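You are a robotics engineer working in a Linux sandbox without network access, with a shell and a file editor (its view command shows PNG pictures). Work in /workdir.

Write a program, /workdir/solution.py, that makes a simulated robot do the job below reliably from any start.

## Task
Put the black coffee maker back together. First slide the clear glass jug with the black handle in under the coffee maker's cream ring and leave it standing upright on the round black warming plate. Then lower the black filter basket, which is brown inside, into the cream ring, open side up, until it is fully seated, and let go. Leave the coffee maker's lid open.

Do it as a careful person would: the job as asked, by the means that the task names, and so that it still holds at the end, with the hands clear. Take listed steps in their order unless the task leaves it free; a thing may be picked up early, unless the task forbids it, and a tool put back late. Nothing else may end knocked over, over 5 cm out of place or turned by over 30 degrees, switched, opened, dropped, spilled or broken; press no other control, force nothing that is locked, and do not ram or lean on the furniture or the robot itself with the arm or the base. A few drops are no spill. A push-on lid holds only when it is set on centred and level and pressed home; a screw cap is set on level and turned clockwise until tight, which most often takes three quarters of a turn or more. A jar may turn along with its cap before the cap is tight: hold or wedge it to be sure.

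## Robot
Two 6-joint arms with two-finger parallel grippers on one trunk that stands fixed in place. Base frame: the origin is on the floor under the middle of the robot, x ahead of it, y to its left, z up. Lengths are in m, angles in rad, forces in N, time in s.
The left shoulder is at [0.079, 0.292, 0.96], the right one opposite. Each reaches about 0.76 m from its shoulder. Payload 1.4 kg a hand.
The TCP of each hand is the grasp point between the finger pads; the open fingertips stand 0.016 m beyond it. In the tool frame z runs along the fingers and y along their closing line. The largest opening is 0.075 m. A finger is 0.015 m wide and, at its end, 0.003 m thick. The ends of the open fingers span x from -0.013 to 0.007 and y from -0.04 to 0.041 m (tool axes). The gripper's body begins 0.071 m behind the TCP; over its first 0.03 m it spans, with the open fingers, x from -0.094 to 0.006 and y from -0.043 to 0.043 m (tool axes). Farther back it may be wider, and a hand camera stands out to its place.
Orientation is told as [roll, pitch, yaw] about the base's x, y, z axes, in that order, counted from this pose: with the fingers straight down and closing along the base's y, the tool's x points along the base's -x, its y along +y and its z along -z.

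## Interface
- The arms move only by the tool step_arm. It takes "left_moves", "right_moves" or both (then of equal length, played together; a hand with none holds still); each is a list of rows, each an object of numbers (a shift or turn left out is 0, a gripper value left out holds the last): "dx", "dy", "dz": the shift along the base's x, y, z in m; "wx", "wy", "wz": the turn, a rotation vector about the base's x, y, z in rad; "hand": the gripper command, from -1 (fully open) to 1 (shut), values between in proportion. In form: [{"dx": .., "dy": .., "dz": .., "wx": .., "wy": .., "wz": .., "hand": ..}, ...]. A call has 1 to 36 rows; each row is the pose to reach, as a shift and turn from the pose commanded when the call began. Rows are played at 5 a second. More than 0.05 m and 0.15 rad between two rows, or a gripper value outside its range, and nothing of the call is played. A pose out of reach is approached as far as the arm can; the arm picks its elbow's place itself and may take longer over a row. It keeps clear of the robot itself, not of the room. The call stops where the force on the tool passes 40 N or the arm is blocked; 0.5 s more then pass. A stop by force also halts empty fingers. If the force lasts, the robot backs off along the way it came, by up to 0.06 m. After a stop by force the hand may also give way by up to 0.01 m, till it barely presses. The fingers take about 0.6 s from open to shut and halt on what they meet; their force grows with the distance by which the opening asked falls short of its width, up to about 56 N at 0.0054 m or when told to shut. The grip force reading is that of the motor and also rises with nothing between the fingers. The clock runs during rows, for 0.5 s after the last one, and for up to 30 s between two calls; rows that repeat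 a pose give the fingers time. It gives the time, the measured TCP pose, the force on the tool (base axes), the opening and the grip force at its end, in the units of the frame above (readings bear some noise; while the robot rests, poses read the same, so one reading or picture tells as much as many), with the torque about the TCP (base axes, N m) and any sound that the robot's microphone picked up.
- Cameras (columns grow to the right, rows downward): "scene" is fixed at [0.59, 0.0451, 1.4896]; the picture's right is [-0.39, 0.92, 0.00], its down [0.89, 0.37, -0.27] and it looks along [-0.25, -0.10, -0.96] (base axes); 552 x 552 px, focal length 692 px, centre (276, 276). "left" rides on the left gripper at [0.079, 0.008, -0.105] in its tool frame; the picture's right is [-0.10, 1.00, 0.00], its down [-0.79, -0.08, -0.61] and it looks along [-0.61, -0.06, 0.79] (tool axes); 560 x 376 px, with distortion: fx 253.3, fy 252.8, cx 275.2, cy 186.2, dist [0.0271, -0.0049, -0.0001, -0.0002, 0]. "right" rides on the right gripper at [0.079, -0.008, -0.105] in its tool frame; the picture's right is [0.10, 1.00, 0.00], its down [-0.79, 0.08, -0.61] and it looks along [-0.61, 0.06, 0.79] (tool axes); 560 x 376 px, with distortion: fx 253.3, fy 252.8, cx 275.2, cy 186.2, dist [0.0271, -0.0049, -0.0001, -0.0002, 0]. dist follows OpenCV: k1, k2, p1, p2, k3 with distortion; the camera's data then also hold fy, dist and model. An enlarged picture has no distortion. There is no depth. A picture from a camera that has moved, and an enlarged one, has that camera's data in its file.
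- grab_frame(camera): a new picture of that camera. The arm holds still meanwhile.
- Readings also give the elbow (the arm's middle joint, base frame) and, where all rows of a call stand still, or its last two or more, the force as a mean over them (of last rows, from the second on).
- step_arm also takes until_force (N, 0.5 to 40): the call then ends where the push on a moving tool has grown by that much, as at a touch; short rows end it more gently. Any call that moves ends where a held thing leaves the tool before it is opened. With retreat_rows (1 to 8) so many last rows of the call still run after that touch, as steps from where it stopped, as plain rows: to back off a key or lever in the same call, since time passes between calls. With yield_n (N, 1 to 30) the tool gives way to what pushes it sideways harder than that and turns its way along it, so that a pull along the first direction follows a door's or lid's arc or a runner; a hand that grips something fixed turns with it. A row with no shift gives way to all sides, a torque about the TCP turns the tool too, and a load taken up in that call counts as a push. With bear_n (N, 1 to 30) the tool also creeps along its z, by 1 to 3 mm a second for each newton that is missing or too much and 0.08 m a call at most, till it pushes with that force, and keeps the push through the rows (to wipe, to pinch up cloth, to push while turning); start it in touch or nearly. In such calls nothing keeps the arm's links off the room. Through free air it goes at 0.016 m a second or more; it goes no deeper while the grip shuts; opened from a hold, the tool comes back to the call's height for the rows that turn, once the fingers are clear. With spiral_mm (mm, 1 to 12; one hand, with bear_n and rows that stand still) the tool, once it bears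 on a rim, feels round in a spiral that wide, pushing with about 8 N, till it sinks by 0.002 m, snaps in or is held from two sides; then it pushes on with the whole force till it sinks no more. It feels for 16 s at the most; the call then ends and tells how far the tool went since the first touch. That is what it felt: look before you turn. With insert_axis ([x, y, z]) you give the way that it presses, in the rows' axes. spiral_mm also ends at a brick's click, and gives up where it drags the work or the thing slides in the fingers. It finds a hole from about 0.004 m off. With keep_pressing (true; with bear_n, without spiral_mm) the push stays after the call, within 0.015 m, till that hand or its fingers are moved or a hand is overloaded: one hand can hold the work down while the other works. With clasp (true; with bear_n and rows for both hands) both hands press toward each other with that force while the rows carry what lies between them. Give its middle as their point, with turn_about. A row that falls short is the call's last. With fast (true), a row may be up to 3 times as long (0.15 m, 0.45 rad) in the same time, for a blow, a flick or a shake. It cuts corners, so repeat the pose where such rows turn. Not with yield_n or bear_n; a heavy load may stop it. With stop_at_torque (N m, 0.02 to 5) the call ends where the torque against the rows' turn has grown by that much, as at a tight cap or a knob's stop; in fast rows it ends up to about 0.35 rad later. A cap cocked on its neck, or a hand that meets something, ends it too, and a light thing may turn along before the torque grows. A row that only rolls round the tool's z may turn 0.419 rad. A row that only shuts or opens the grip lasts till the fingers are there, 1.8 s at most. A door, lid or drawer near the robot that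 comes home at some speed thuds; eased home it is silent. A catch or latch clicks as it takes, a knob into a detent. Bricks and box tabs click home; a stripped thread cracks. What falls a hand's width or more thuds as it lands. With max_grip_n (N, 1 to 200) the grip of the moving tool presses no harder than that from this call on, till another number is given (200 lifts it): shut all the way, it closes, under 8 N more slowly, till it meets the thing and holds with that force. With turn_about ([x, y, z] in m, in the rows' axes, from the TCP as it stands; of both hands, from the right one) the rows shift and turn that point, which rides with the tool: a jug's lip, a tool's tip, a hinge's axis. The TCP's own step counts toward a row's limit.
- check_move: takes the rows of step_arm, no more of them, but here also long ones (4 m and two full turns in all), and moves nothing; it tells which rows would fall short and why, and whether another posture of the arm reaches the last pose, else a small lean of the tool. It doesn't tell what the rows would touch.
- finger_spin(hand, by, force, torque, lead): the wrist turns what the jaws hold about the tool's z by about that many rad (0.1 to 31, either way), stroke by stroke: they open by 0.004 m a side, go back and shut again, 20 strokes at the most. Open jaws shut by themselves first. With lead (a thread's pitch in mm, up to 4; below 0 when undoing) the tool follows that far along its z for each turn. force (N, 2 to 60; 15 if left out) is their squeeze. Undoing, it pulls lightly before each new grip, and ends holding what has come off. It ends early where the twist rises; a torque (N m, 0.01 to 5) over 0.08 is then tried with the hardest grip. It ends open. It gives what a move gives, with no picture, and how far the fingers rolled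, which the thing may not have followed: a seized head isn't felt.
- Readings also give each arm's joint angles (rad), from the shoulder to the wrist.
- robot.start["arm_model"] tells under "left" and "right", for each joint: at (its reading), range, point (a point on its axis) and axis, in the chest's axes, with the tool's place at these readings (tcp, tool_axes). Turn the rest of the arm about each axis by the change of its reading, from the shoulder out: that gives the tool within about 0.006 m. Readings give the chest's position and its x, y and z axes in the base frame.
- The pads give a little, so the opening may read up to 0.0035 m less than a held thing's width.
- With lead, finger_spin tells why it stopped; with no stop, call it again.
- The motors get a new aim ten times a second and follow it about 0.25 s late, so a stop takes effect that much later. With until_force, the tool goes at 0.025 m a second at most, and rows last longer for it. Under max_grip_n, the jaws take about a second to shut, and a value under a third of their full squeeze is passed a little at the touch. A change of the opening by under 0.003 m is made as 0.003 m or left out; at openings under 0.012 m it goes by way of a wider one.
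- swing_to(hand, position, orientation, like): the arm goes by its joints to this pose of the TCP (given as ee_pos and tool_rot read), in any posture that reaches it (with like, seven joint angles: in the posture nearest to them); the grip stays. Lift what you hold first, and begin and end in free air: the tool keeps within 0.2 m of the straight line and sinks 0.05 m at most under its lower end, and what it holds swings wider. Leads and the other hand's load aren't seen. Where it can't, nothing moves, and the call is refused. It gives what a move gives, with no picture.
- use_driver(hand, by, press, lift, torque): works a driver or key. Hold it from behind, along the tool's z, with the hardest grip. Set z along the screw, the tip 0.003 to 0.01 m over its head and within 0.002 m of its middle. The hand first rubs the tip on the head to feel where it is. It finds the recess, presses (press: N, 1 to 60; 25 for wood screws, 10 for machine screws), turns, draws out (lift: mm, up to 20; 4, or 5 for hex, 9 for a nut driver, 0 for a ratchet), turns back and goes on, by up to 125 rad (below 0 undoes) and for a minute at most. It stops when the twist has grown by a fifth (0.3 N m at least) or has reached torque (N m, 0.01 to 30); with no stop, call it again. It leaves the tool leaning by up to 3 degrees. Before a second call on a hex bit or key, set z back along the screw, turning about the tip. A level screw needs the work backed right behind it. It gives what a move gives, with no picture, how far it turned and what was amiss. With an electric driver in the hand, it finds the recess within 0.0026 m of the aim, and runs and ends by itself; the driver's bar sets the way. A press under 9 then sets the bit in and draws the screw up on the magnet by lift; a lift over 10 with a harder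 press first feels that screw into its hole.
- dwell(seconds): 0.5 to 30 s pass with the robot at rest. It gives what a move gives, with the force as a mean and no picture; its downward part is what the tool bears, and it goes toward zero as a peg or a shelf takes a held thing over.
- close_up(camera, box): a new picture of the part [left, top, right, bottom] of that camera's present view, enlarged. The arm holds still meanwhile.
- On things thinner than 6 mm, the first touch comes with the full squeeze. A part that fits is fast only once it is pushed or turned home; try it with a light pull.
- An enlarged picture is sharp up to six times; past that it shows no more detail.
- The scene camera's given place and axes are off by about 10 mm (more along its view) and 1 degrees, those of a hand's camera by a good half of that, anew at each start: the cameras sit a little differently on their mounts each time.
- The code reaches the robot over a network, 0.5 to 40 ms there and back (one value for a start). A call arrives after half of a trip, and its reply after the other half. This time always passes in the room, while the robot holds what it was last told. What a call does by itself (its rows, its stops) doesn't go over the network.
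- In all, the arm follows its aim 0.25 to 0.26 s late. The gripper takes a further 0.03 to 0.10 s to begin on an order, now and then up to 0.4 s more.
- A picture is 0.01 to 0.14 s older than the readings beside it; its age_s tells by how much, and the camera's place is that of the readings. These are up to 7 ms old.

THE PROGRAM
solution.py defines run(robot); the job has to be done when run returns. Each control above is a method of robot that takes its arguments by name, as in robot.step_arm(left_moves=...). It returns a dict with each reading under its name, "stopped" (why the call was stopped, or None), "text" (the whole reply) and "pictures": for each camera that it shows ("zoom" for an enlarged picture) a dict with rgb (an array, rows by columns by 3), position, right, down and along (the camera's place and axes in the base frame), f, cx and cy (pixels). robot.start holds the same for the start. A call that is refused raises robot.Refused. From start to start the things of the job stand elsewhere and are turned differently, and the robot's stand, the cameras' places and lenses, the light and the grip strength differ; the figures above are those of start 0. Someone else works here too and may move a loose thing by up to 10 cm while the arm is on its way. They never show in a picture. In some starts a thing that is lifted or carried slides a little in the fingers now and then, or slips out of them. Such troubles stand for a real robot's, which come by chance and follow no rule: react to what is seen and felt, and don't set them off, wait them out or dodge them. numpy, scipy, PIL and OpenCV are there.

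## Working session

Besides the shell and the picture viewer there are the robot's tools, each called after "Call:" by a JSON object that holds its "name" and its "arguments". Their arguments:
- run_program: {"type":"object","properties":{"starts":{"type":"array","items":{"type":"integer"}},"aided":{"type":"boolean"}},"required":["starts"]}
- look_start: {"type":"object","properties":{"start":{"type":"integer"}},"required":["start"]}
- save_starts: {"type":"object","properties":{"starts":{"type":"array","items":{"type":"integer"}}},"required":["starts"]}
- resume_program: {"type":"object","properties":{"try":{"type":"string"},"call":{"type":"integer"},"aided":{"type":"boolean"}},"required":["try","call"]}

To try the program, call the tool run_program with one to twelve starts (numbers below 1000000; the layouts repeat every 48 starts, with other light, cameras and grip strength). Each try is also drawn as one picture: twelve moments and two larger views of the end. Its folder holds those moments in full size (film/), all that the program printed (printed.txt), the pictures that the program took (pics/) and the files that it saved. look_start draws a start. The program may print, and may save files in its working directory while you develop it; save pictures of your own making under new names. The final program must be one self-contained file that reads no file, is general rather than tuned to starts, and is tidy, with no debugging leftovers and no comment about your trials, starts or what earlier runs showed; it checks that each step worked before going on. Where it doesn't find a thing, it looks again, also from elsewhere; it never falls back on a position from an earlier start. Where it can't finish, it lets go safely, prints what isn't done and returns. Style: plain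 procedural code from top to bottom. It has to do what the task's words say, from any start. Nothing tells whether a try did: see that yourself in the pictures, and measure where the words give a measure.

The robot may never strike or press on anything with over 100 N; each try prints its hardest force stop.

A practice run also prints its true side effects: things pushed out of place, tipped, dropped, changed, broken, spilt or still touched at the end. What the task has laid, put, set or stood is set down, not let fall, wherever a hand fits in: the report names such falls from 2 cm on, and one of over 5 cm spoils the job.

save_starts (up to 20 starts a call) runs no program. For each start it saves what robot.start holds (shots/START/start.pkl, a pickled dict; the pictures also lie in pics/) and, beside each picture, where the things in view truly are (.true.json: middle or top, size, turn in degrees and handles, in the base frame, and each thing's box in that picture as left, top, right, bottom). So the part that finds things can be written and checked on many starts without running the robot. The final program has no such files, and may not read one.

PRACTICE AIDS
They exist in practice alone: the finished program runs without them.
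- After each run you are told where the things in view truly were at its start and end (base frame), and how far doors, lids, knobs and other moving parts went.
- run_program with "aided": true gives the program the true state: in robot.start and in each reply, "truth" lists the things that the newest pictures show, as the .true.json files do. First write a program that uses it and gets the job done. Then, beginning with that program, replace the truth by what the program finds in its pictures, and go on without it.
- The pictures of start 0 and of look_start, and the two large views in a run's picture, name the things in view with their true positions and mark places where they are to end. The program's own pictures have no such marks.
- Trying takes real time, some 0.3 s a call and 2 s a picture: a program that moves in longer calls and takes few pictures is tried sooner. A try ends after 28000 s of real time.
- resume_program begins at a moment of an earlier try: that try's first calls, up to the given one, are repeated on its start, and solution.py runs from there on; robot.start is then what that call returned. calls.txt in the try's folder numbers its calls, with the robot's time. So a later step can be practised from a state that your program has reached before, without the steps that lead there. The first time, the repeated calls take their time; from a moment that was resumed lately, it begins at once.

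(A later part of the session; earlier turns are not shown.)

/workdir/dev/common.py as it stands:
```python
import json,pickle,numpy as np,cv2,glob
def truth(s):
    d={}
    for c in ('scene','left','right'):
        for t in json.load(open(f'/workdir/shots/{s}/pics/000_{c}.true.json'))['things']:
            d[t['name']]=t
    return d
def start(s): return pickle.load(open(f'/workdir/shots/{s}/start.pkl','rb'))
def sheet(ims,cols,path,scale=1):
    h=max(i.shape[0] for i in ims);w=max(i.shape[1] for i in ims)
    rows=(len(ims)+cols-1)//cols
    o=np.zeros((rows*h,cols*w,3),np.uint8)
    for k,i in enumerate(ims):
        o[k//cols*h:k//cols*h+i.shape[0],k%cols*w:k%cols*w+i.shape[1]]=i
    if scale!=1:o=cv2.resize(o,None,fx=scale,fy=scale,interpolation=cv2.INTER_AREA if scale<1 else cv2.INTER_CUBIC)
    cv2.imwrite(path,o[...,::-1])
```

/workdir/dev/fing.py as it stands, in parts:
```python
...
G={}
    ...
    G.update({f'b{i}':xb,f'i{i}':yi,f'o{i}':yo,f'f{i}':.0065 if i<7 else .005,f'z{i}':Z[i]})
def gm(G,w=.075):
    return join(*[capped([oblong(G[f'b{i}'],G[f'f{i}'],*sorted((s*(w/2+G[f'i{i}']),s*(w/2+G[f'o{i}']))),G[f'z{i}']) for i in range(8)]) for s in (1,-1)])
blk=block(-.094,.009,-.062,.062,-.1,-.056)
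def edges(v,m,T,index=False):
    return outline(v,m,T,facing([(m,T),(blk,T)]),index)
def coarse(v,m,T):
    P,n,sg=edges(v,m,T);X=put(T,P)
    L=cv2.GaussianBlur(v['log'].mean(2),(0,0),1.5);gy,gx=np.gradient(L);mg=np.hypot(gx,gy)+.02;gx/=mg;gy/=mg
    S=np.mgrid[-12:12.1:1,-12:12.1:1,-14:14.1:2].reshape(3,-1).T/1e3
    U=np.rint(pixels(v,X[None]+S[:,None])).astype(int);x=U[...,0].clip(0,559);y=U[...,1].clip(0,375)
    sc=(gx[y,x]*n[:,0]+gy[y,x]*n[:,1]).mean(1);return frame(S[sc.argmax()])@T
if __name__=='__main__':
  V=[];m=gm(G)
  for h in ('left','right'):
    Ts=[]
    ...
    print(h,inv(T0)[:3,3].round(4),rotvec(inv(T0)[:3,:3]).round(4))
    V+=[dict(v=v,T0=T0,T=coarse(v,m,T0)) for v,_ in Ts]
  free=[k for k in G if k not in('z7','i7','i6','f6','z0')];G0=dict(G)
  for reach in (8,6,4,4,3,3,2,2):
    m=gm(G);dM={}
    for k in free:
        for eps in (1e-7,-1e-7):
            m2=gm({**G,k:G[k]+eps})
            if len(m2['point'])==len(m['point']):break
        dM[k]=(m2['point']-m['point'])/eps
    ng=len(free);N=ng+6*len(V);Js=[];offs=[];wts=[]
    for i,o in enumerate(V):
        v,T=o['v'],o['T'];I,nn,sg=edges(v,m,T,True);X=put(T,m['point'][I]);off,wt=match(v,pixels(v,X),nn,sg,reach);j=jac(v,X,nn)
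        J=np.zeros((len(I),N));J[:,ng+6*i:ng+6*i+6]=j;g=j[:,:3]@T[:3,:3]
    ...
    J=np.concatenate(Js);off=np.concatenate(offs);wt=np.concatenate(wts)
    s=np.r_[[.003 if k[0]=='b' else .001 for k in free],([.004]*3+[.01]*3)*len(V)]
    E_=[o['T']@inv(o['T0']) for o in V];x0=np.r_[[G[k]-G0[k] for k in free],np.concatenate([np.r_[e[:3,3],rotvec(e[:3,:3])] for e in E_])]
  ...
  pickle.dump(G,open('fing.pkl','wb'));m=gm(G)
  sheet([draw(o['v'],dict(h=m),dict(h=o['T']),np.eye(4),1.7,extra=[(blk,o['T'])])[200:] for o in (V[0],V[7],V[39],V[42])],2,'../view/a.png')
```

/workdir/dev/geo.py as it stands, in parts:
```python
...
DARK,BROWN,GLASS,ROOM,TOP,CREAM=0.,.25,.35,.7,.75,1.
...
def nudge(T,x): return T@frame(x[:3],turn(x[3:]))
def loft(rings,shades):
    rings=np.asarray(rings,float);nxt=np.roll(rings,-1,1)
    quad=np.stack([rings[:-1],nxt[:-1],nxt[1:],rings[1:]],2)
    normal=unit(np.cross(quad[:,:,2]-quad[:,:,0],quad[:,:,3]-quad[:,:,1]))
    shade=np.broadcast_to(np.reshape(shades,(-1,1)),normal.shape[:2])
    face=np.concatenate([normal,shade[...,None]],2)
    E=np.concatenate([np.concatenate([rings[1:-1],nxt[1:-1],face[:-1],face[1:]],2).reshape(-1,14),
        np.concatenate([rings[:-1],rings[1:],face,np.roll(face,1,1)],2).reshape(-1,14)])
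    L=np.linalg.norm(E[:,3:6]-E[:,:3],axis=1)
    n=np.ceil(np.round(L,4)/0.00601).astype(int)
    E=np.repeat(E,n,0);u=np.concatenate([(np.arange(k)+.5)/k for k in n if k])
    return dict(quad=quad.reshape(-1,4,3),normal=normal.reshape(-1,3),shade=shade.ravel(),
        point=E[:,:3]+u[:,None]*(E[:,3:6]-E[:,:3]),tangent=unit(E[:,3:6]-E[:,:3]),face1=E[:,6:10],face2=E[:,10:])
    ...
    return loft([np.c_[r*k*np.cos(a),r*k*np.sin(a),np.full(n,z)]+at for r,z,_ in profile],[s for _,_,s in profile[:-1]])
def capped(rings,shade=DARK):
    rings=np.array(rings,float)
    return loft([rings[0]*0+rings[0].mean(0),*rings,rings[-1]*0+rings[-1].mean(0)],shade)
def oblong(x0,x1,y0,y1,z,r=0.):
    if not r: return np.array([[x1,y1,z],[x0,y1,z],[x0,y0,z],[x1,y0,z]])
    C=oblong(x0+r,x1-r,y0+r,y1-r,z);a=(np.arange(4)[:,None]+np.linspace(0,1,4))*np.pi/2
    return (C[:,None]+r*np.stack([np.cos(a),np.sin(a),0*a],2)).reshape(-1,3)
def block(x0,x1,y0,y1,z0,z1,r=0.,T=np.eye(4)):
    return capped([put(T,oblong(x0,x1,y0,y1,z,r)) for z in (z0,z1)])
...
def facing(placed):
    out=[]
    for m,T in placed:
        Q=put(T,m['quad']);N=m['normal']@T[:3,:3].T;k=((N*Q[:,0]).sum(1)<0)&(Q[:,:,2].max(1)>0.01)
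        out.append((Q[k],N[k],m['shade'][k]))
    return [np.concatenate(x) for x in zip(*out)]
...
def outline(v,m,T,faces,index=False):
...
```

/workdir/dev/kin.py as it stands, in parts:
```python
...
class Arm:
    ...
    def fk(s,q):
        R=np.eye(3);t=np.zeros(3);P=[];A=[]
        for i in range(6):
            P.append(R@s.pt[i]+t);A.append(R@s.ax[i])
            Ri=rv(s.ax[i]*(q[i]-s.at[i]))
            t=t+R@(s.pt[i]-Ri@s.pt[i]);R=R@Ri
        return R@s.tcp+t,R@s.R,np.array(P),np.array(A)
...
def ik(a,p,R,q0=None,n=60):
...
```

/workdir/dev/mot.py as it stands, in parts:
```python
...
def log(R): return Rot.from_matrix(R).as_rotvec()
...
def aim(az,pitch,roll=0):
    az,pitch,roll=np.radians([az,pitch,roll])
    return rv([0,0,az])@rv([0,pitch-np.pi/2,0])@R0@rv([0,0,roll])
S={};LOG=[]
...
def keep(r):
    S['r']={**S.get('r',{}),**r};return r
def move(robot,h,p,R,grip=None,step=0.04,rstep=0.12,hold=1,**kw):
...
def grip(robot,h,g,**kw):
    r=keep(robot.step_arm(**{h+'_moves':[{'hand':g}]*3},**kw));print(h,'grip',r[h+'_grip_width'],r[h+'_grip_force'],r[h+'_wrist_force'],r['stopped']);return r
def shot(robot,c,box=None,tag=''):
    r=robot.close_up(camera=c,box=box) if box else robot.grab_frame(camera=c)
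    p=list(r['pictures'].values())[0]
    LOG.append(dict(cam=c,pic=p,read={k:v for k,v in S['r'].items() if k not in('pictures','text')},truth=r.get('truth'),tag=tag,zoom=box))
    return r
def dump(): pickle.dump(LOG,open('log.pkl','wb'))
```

View /workdir/view/a.png

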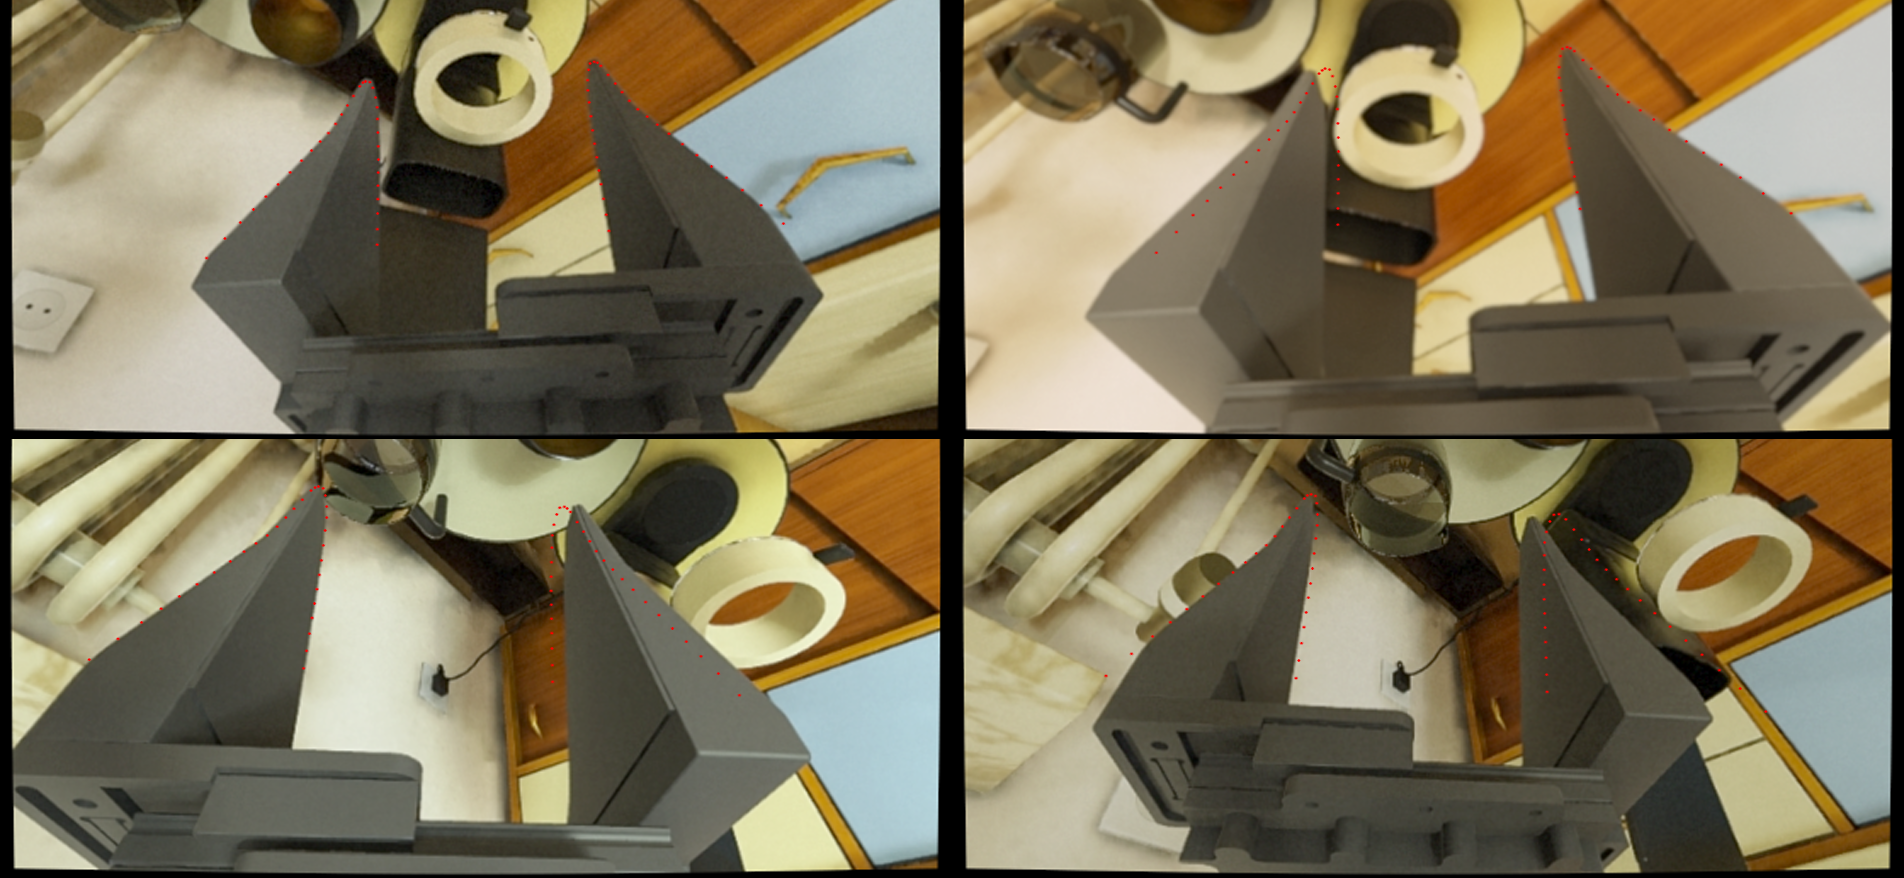

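```bash
cd /workdir/dev; python3 - <<'E'
s=open('geo.py').read()
s=s.replace("def loft(rings,shades):","def loft(rings,shades,step=.006):").replace("/0.00601)","/(step+1e-5))").replace("def capped(rings,shade=DARK):","def capped(rings,shade=DARK,step=.006):").replace("rings[-1].mean(0)],shade)","rings[-1].mean(0)],shade,step)")
open('geo.py','w').write(s)
s=open('fing.py').read()
s=s.replace("def gm(G,w=.075):","G.update(bx=.009,by0=-.04,by1=.023,bz0=-.068,bz1=-.056,cx=.007,cy=.022,cz=-.085)\ndef gm(G,h,w=.075):\n    k=1 if h=='left' else -1")
s=s.replace("for i in range(8)]) for s in (1,-1)])","for i in range(8)],DARK,.003) for s in (1,-1)],capped([oblong(-.035,G['bx'],*sorted((k*(w/2+G['by0']),k*(w/2+G['by1']))),z) for z in (G['bz0'],G['bz1'])],DARK,.003),capped([oblong(-.035,x,*sorted((-k*(w/2+.002),-k*(w/2+y))),z) for x,y,z in ((G['cx'],G['cy'],-.072),(G['f0'],G['o0'],G['z0']))],DARK,.003))")
s=s.replace("blk=block(-.094,.009,-.062,.062,-.1,-.056)","blk=block(-.094,.004,-.06,.06,-.1,-.067)")
s=s.replace("    return outline(v,m,T,facing([(m,T),(blk,T)]),index)","    P,n,sg=outline(v,m,T,facing([(m,T),(blk,T)]),index);return P,n,sg&False")
s=s.replace("S=np.mgrid[-12:12.1:1,-12:12.1:1,-14:14.1:2]","S=np.mgrid[-16:16.1:.8,-16:16.1:.8,-20:20.1:2]").replace("sc=(gx[y,x]*n[:,0]+gy[y,x]*n[:,1]).mean(1)","sc=((gx[y,x]*n[:,0]+gy[y,x]*n[:,1])**2).mean(1)").replace("mg=np.hypot(gx,gy)+.02","mg=np.hypot(gx,gy)+.01")
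s=s.replace("V=[];m=gm(G)","V=[]").replace("dict(v=v,T0=T0,T=coarse(v,m,T0))","dict(v=v,h=h,T0=T0,T=coarse(v,gm(G,h),T0))")
s=s.replace("""    m=gm(G);dM={}
    for k in free:
        for eps in (1e-7,-1e-7):
            m2=gm({**G,k:G[k]+eps})
            if len(m2['point'])==len(m['point']):break
        dM[k]=(m2['point']-m['point'])/eps
""","""    ms={};dMs={}
    for h in ('left','right'):
      m=ms[h]=gm(G,h);dM=dMs[h]={}
      for k in free:
        for eps in (1e-7,-1e-7):
            m2=gm({**G,k:G[k]+eps},h)
            if len(m2['point'])==len(m['point']):break
        dM[k]=(m2['point']-m['point'])/eps
""").replace("v,T=o['v'],o['T'];","v,T=o['v'],o['T'];m=ms[o['h']];dM=dMs[o['h']];").replace("dict(h=m),","dict(h=gm(G,o['h'])),").replace(";m=gm(G)\n  sheet","\n  print({k:round(float(G[k]),4) for k in list(G)[40:]})\n  sheet").replace("(8,6,4,4,3,3,2,2)","(8,8,6,6,4,4,4,3,3,3,2,2,2)").replace("'f6','z0')","'f6','cz')").replace(".003 if k[0]=='b'",".003 if k[0] in 'bc'")
open('fing.py','w').write(s)
E
time python3 fing.py
```

```text
left [ 0.0792  0.0078 -0.105 ] [-0.4964 -0.5477  1.6017]
right [ 0.0791 -0.0077 -0.1044] [-0.5336 -0.484   1.4155]
8 0.333 142.43055555555554
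8 0.76 139.79166666666666
6 0.81 141.33333333333334
6 0.829 145.02777777777777
4 0.854 143.36111111111111
4 0.852 145.47222222222223
4 0.851 145.59722222222223
3 0.862 146.48611111111111
3 0.853 147.625
3 0.855 147.44444444444446
2 0.866 145.875
2 0.848 146.93055555555554
2 0.847 144.40277777777777
[-0.0572, -0.094, 0.0087, 0.002, 0.0222]
[-0.047, -0.0939, 0.0069, 0.0021, 0.0208]
[-0.0362, -0.0573, 0.0067, 0.0038, 0.0165]
[-0.022, -0.0413, 0.0065, 0.0019, 0.0108]
[-0.0109, -0.0308, 0.0062, 0.0011, 0.0068]
[0.0028, -0.0184, 0.0068, 0.0002, 0.0041]
[0.0142, -0.007, 0.0065, 0.0, 0.0023]
[0.016, -0.0052, 0.0042, 0.0, 0.004]
[ 0.1 -0.  -2.2  0.1  0.   0.1] [-0.5  0.7 -0.8 -0.1 -0.2 -0. ] [3.5 2.6 6.6 0.2 0.3 0.3] [ 9.2  8.7 14.3  1.   0.9  0.8] [-3.1 -0.1 -7.2 -0.3 -0.4  0.1] [-0.6 -1.9  3.6  0.3 -0.  -0. ]
{'bx': 0.0055, 'by0': -0.0398, 'by1': 0.0232, 'bz0': -0.0695, 'bz1': -0.054, 'cx': 0.0056, 'cy': 0.0241, 'cz': -0.085}
real	0m12.245s
user	0m13.879s
sys	0m2.291s
```

View /workdir/view/a.png

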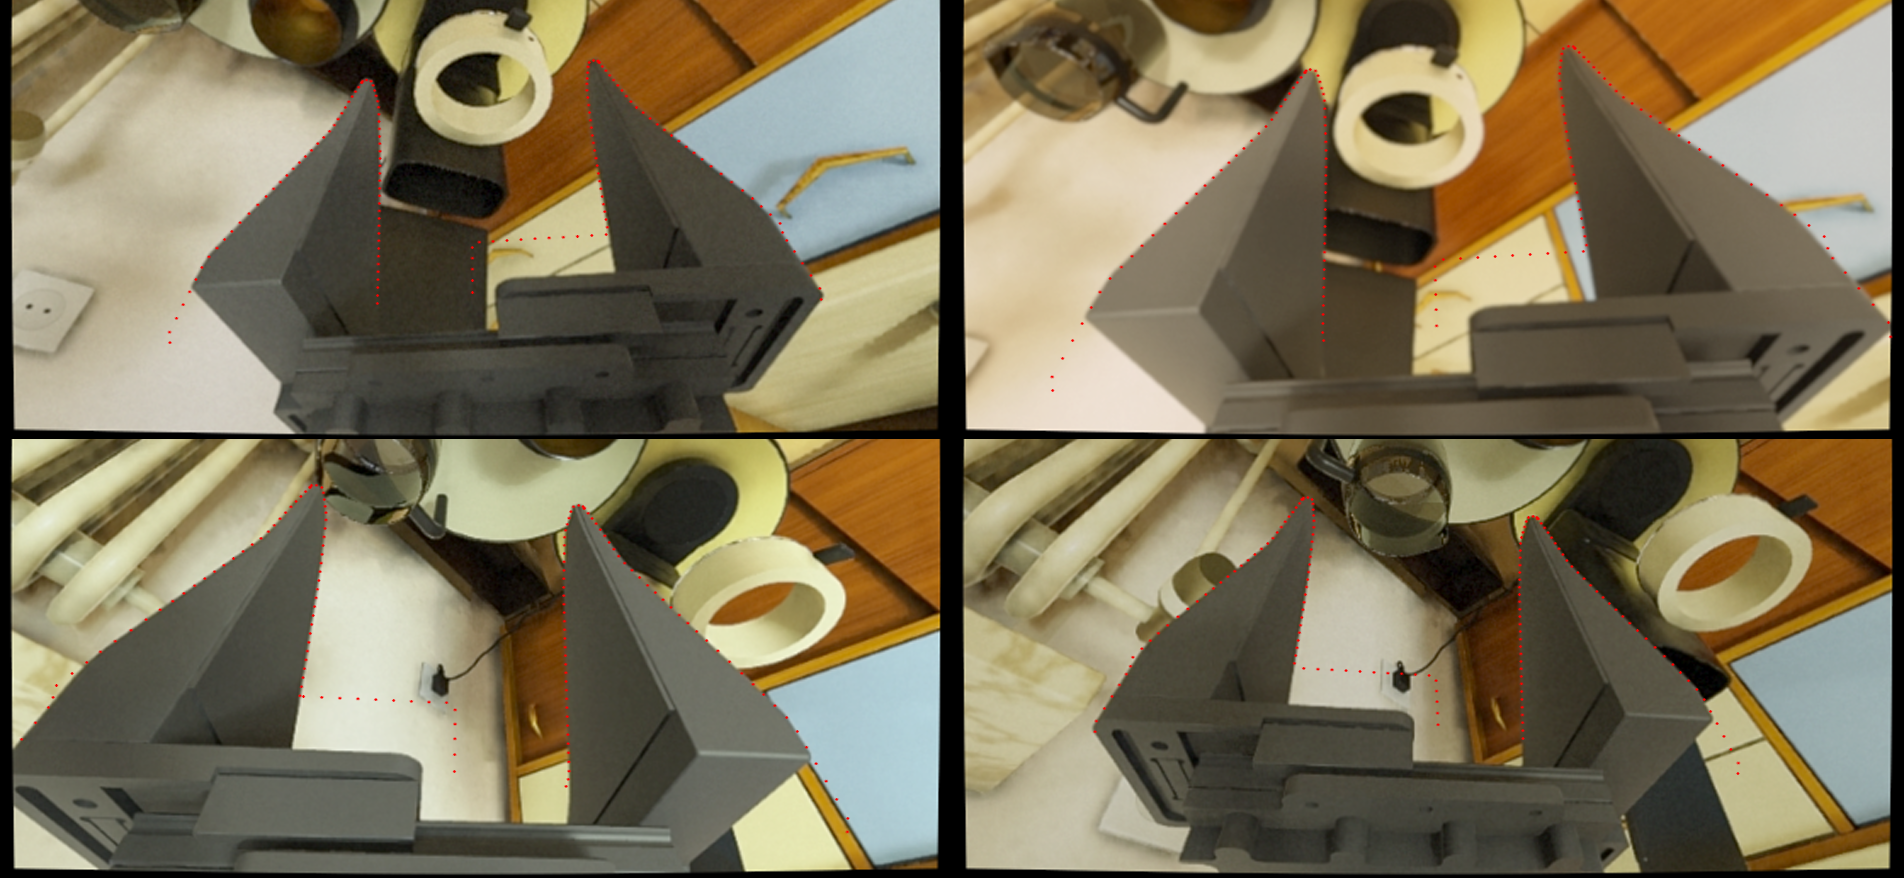

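```bash
cd /workdir; cat dev/kin.py dev/mot.py > solution.py; cat >> solution.py <<'E'
DQ={'right':np.radians([0.8,-0.9,1.2,-1.5,1.9,-1.6]),'left':np.radians([0.5,-1.1,1.8,-2,1.6,3.2])}
def q_of(h): return np.array(S['r'][h+'_joint angles'])[J]
def go(robot,h,p,R,n=1,**kw):
    a=S[h];q,e=ik(a,np.array(p),R,q_of(h)+DQ[h]);assert e<2e-3,e
    pr,Rr,_,_=a.fk(q-DQ[h])
    for i in range(n):r=move(robot,h,pr,Rr,**kw)
    return r
def tell(robot,c,name,box=None):
    r=shot(robot,c,box);t=[t for t in r['truth'] if t['name']==name];print('   ',[{k:x[k] for k in('centre','yaw','tilt','foot_top_z')} for x in t])
def u(d): return np.array([np.cos(np.radians(d)),np.sin(np.radians(d)),0])
def run(robot):
    keep(robot.start)
    for h in DQ:S[h]=Arm(robot.start,h)
    Z=np.array([0,0,1.])
    c=np.array([0.4376,-0.1844,0.48])
    go(robot,'left',(0.33,0.06,0.72),aim(-55,60))
    # rim grasp, closing along y
    p=c+0.052*u(-90)+0.122*Z
    go(robot,'right',p+0.07*Z,aim(0,90),grip=-0.3)
    go(robot,'right',p,aim(0,90),n=2,step=.02)
    tell(robot,'left','coffee jug')
    grip(robot,'right',1);tell(robot,'left','coffee jug')
    go(robot,'right',p+0.025*Z,aim(0,90),step=.01);tell(robot,'left','coffee jug');shot(robot,'right')
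    print(robot.dwell(seconds=4)['text']);tell(robot,'left','coffee jug')
    go(robot,'right',p-.005*Z,aim(0,90),step=.005,until_force=4);tell(robot,'left','coffee jug')
    grip(robot,'right',0);tell(robot,'left','coffee jug')
    go(robot,'right',p+0.07*Z,aim(0,90))
    r=shot(robot,'left');t=[t for t in r['truth'] if t['name']=='coffee jug'][0];y=t['yaw'];c=np.r_[t['centre'][:2],.48]-.0235*u(y)
    R=aim(y+180,27);p=c+.088*u(y)+.075*Z
    go(robot,'right',p+.05*u(y)+.13*Z,aim(y+180,65))
    go(robot,'right',p+.05*u(y)+.02*Z,aim(y+180,35));shot(robot,'right')
    go(robot,'right',p,R,n=2,step=.02);shot(robot,'right');tell(robot,'left','coffee jug')
    grip(robot,'right',1);tell(robot,'left','coffee jug')
    go(robot,'right',p+0.03*Z,R,step=.01);tell(robot,'left','coffee jug');shot(robot,'right')
    print(robot.dwell(seconds=8)['text']);tell(robot,'left','coffee jug')
    go(robot,'right',p+0.05*Z+[.03,.02,0],R);tell(robot,'left','coffee jug')
    go(robot,'right',p+0.03*Z,R);tell(robot,'left','coffee jug')
    go(robot,'right',p-.01*Z,R,step=.005,until_force=4);tell(robot,'left','coffee jug')
    grip(robot,'right',0);tell(robot,'left','coffee jug')
    go(robot,'right',p+.05*u(y)+.02*Z,aim(y+180,35))
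    go(robot,'right',p+.05*u(y)+.15*Z,aim(y+180,65))
    b=np.array([0.5,-0.035,.48])-.016*u(143)
    go(robot,'left',(0.33,0.2,0.76),aim(-50,70))
    p=b+.05*u(-70)+.085*Z
    go(robot,'right',p+.13*Z,aim(20,75))
    go(robot,'right',p+.05*Z,aim(20,75));shot(robot,'right')
    go(robot,'right',p,aim(20,75),n=2,step=.02);tell(robot,'left','filter basket')
    grip(robot,'right',1);tell(robot,'left','filter basket')
    go(robot,'right',p+.03*Z,aim(20,75),step=.01);tell(robot,'left','filter basket');shot(robot,'right')
    go(robot,'right',p-.01*Z,aim(20,75),step=.005,until_force=3);tell(robot,'left','filter basket')
    grip(robot,'right',0);tell(robot,'left','filter basket')
    go(robot,'right',p+.1*Z,aim(20,75))
    dump()
E
```

```text
(no output)
```

Call:
{"name": "run_program", "arguments": {"starts": [0], "aided": true}}

```text
start 0: the program crashed; ended at 20 s after 19 calls; force stops 0; side effects: none; picture: runs/007_start0/film.png
truly, at the start (base frame, m): coffee jug middle [0.421, -0.201, 0.547], turned -135.0 degrees; warming plate top [0.556, 0.168, 0.449], turned -115.0 degrees; filter basket middle [0.5, -0.035, 0.526], turned 143.0 degrees; basket holder top [0.556, 0.168, 0.603], turned -115.0 degrees; coffee maker switch middle [0.478, 0.204, 0.639], turned to 0.0 degrees (shut 0.0, open 50.0); radiator valve middle [0.584, -0.357, 0.668], turned to 0.0 degrees (shut 0.0, open 250.0); coffee maker lid middle [0.713, 0.094, 0.819], turned to 100.0 degrees (shut 0.0, open 100.0); high side table middle [0.453, -0.099, 0.239], turned -135.0 degrees
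truly, at the end (base frame, m): coffee jug middle [0.415, -0.192, 0.547], turned -147.0 degrees; warming plate top [0.556, 0.168, 0.449], turned -115.0 degrees; filter basket middle [0.5, -0.035, 0.526], turned 143.0 degrees; basket holder top [0.556, 0.168, 0.603], turned -115.0 degrees; coffee maker switch middle [0.478, 0.204, 0.639], turned to 0.0 degrees (shut 0.0, open 50.0); radiator valve middle [0.584, -0.357, 0.668], turned to 0.0 degrees (shut 0.0, open 250.0); high side table middle [0.453, -0.099, 0.239], turned -135.0 degrees; coffee maker middle [0.592, 0.151, 0.561], turned -115.0 degrees; coffee maker lid middle [0.713, 0.094, 0.819], turned to 100.0 degrees (shut 0.0, open 100.0); floor cloth middle [0.305, -0.672, 0.695], its own corners [[0.4, -0.492, 0.656], [0.125, -0.768, 0.658], [0.222, -0.865, 0.706], [0.497, -0.588, 0.706]], 84% lying open; low side table middle [0.594, 0.17, 0.209], turned -135.0 degrees
truly, parts that move: coffee maker switch turns from 0 (shut) to 50 (open) degrees: 0 at the start, 0 to 0 on the way, 0 at the end; radiator valve turns from 0 (shut) to 250 (open) degrees: 0 at the start, 0 to 0 on the way, 0 at the end; coffee maker lid turns from 0 (shut) to 100 (open) degrees: 100 at the start, 100 to 100 on the way, 100 at the end
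foot_top_z': [0.464, 0.643]}]
right move err [-0.0127 -0.0031 -0.0134] [-0.3  2.2  0.1] F [2.0, 0.5, -5.9] T [-0.07, 0.03, -0.03] w 0.007 56.0 None []
    [{'centre': [0.415, -0.193, 0.566], 'yaw': -148.0, 'tilt': 13, 'foot_top_z': [0.479, 0.653]}]
t: 14.4
left_ee_pos: [0.3338, 0.0606, 0.7201]
left_tool_rot: [0.004, -0.51, -1.004]
left_wrist_force: [0.3, 1.3, 1.7]
left_mean force: [-0.58, 0.8, 1.91]
left_torque: [0.0, 0.03, 0.04]
left_grip_width: 0.075
left_grip_force: 0.0
left_joint angles: [0.682, 0.613, 0.0, 2.29, -0.251, 1.419, -0.283]
left_elbow: [0.193, 0.1921, 1.1759]
right_ee_pos: [0.4228, -0.2382, 0.6125]
right_tool_rot: [0.023, 0.063, -0.04]
right_wrist_force: [3.9, 0.1, -6.2]
right_mean force: [2.81, 0.34, -6.04]
right_torque: [-0.12, 0.03, 0.0]
right_grip_width: 0.007
right_grip_force: 56.2
right_joint angles: [0.133, 1.232, 0.0, 1.482, 0.485, 1.538, 0.173]
right_elbow: [0.327, -0.264, 1.048]
chest position: [-0.0002, 0.0001, 0.9601]
chest axes: [[1.0, 0.0, 0.0], [0.0, 1.0, 0.0], [0.0, 0.0, 1.0]]
    [{'centre': [0.416, -0.193, 0.567], 'yaw': -148.0, 'tilt': 12, 'foot_top_z': [0.48, 0.653]}]
right move err [-0.0106 -0.0046  0.0156] [-0.9  1.6  0.1] F [-0.5, -0.3, -1.1] T [-0.11, 0.01, 0.01] w 0.007 56.0 stopped in row 2 (right hand): the force on the tool changed by as much as was asked; the commanded pose now lies on the row's line, as far along as the tool got []
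    [{'centre': [0.418, -0.195, 0.565], 'yaw': -148.0, 'tilt': 12, 'foot_top_z': [0.479, 0.651]}]
right grip 0.0372 0.1 [2.5, 0.7, -0.6] None
    [{'centre': [0.415, -0.192, 0.547], 'yaw': -147.0, 'tilt': 0, 'foot_top_z': [0.48, 0.615]}]
right move err [-0.0015 -0.0009 -0.0035] [-0.2  0.4  0.3] F [2.5, -0.3, -1.9] T [-0.03, -0.02, -0.01] w 0.0372 0.0 None []
right move err [-0.0033  0.0005  0.0016] [ 0.1  0.9 -0.4] F [1.6, 0.8, -2.3] T [-0.03, 0.04, -0.03] w 0.0372 0.1 None []
Traceback (most recent call last):
  File "solution.py", line 102, in run
    go(robot,'right',p+.05*u(y)+.02*Z,aim(y+180,35));shot(robot,'right')
    ~~^^^^^^^^^^^^^^^^^^^^^^^^^^^^^^^^^^^^^^^^^^^^^^
  File "solution.py", line 75, in go
    a=S[h];q,e=ik(a,np.array(p),R,q_of(h)+DQ[h]);assert e<2e-3,e
                                                        ^^^^^^
AssertionError: 0.09786345486113927
```

```bash
cd /workdir; d=$(ls -d runs/*_start0 | tail -1); echo $d; grep -v "^left_\|^chest\|_elbow\|joints allow\|_rot\|^t:" $d/printed.txt | cut -c1-170; cd dev; python3 -c "
from common import *
L=pickle.load(open('../$d/log.pkl','rb'))
ims=[l['pic']['rgb'] for l in L if l['cam']=='right']+[L[i]['pic']['rgb'] for i in (2,12,-3)]
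ims=[(255*(i/255.)**0.7).astype(np.uint8) for i in ims]
sheet(ims,3,'../view/a.png',1)
"
```

```text
runs/007_start0
left move err [0.0023 0.0013 0.0039] [ 0.  -0.4  0.7] F [1.4, 0.8, 2.7] T [0.1, 0.09, 0.08] w 0.075 0.1 None []
right move err [0.001  0.0012 0.004 ] [-0.2 -0.2 -0.2] F [-0.8, 0.6, 1.6] T [-0.06, 0.06, -0.06] w 0.049 0.1 None []
right move err [-0.0008  0.0004 -0.0005] [-0.3 -0.  -0.1] F [-3.6, -0.4, 2.5] T [-0.1, 0.02, -0.07] w 0.049 0.0 None []
right move err [ 0.0017 -0.0003  0.    ] [ 0.3 -0.2  0.3] F [-3.1, -0.1, 2.1] T [-0.07, -0.06, -0.06] w 0.049 0.1 None []
    [{'centre': [0.421, -0.201, 0.547], 'yaw': -135.0, 'tilt': 0, 'foot_top_z': [0.48, 0.615]}]
right grip 0.007 55.8 [0.7, 0.2, 1.4] None
    [{'centre': [0.434, -0.19, 0.553], 'yaw': -148.0, 'tilt': 14, 'foot_top_z': [0.464, 0.643]}]
right move err [-0.0127 -0.0031 -0.0134] [-0.3  2.2  0.1] F [2.0, 0.5, -5.9] T [-0.07, 0.03, -0.03] w 0.007 56.0 None []
    [{'centre': [0.415, -0.193, 0.566], 'yaw': -148.0, 'tilt': 13, 'foot_top_z': [0.479, 0.653]}]
right_ee_pos: [0.4228, -0.2382, 0.6125]
right_wrist_force: [3.9, 0.1, -6.2]
right_mean force: [2.81, 0.34, -6.04]
right_torque: [-0.12, 0.03, 0.0]
right_grip_width: 0.007
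right_grip_force: 56.2
right_joint angles: [0.133, 1.232, 0.0, 1.482, 0.485, 1.538, 0.173]
    [{'centre': [0.416, -0.193, 0.567], 'yaw': -148.0, 'tilt': 12, 'foot_top_z': [0.48, 0.653]}]
right move err [-0.0106 -0.0046  0.0156] [-0.9  1.6  0.1] F [-0.5, -0.3, -1.1] T [-0.11, 0.01, 0.01] w 0.007 56.0 stopped in row 2 (right hand): the force on the tool cha
    [{'centre': [0.418, -0.195, 0.565], 'yaw': -148.0, 'tilt': 12, 'foot_top_z': [0.479, 0.651]}]
right grip 0.0372 0.1 [2.5, 0.7, -0.6] None
    [{'centre': [0.415, -0.192, 0.547], 'yaw': -147.0, 'tilt': 0, 'foot_top_z': [0.48, 0.615]}]
right move err [-0.0015 -0.0009 -0.0035] [-0.2  0.4  0.3] F [2.5, -0.3, -1.9] T [-0.03, -0.02, -0.01] w 0.0372 0.0 None []
right move err [-0.0033  0.0005  0.0016] [ 0.1  0.9 -0.4] F [1.6, 0.8, -2.3] T [-0.03, 0.04, -0.03] w 0.0372 0.1 None []
Traceback (most recent call last):
  File "solution.py", line 102, in run
    go(robot,'right',p+.05*u(y)+.02*Z,aim(y+180,35));shot(robot,'right')
    ~~^^^^^^^^^^^^^^^^^^^^^^^^^^^^^^^^^^^^^^^^^^^^^^
  File "solution.py", line 75, in go
    a=S[h];q,e=ik(a,np.array(p),R,q_of(h)+DQ[h]);assert e<2e-3,e
                                                        ^^^^^^
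AssertionError: 0.09786345486113927Traceback (most recent call last):
  File "<string>", line 3, in <module>
    L=pickle.load(open('../runs/007_start0/log.pkl','rb'))
                  ~~~~^^^^^^^^^^^^^^^^^^^^^^^^^^^^^^^^^^^
FileNotFoundError: [Errno 2] No such file or directory: '../runs/007_start0/log.pkl'
```

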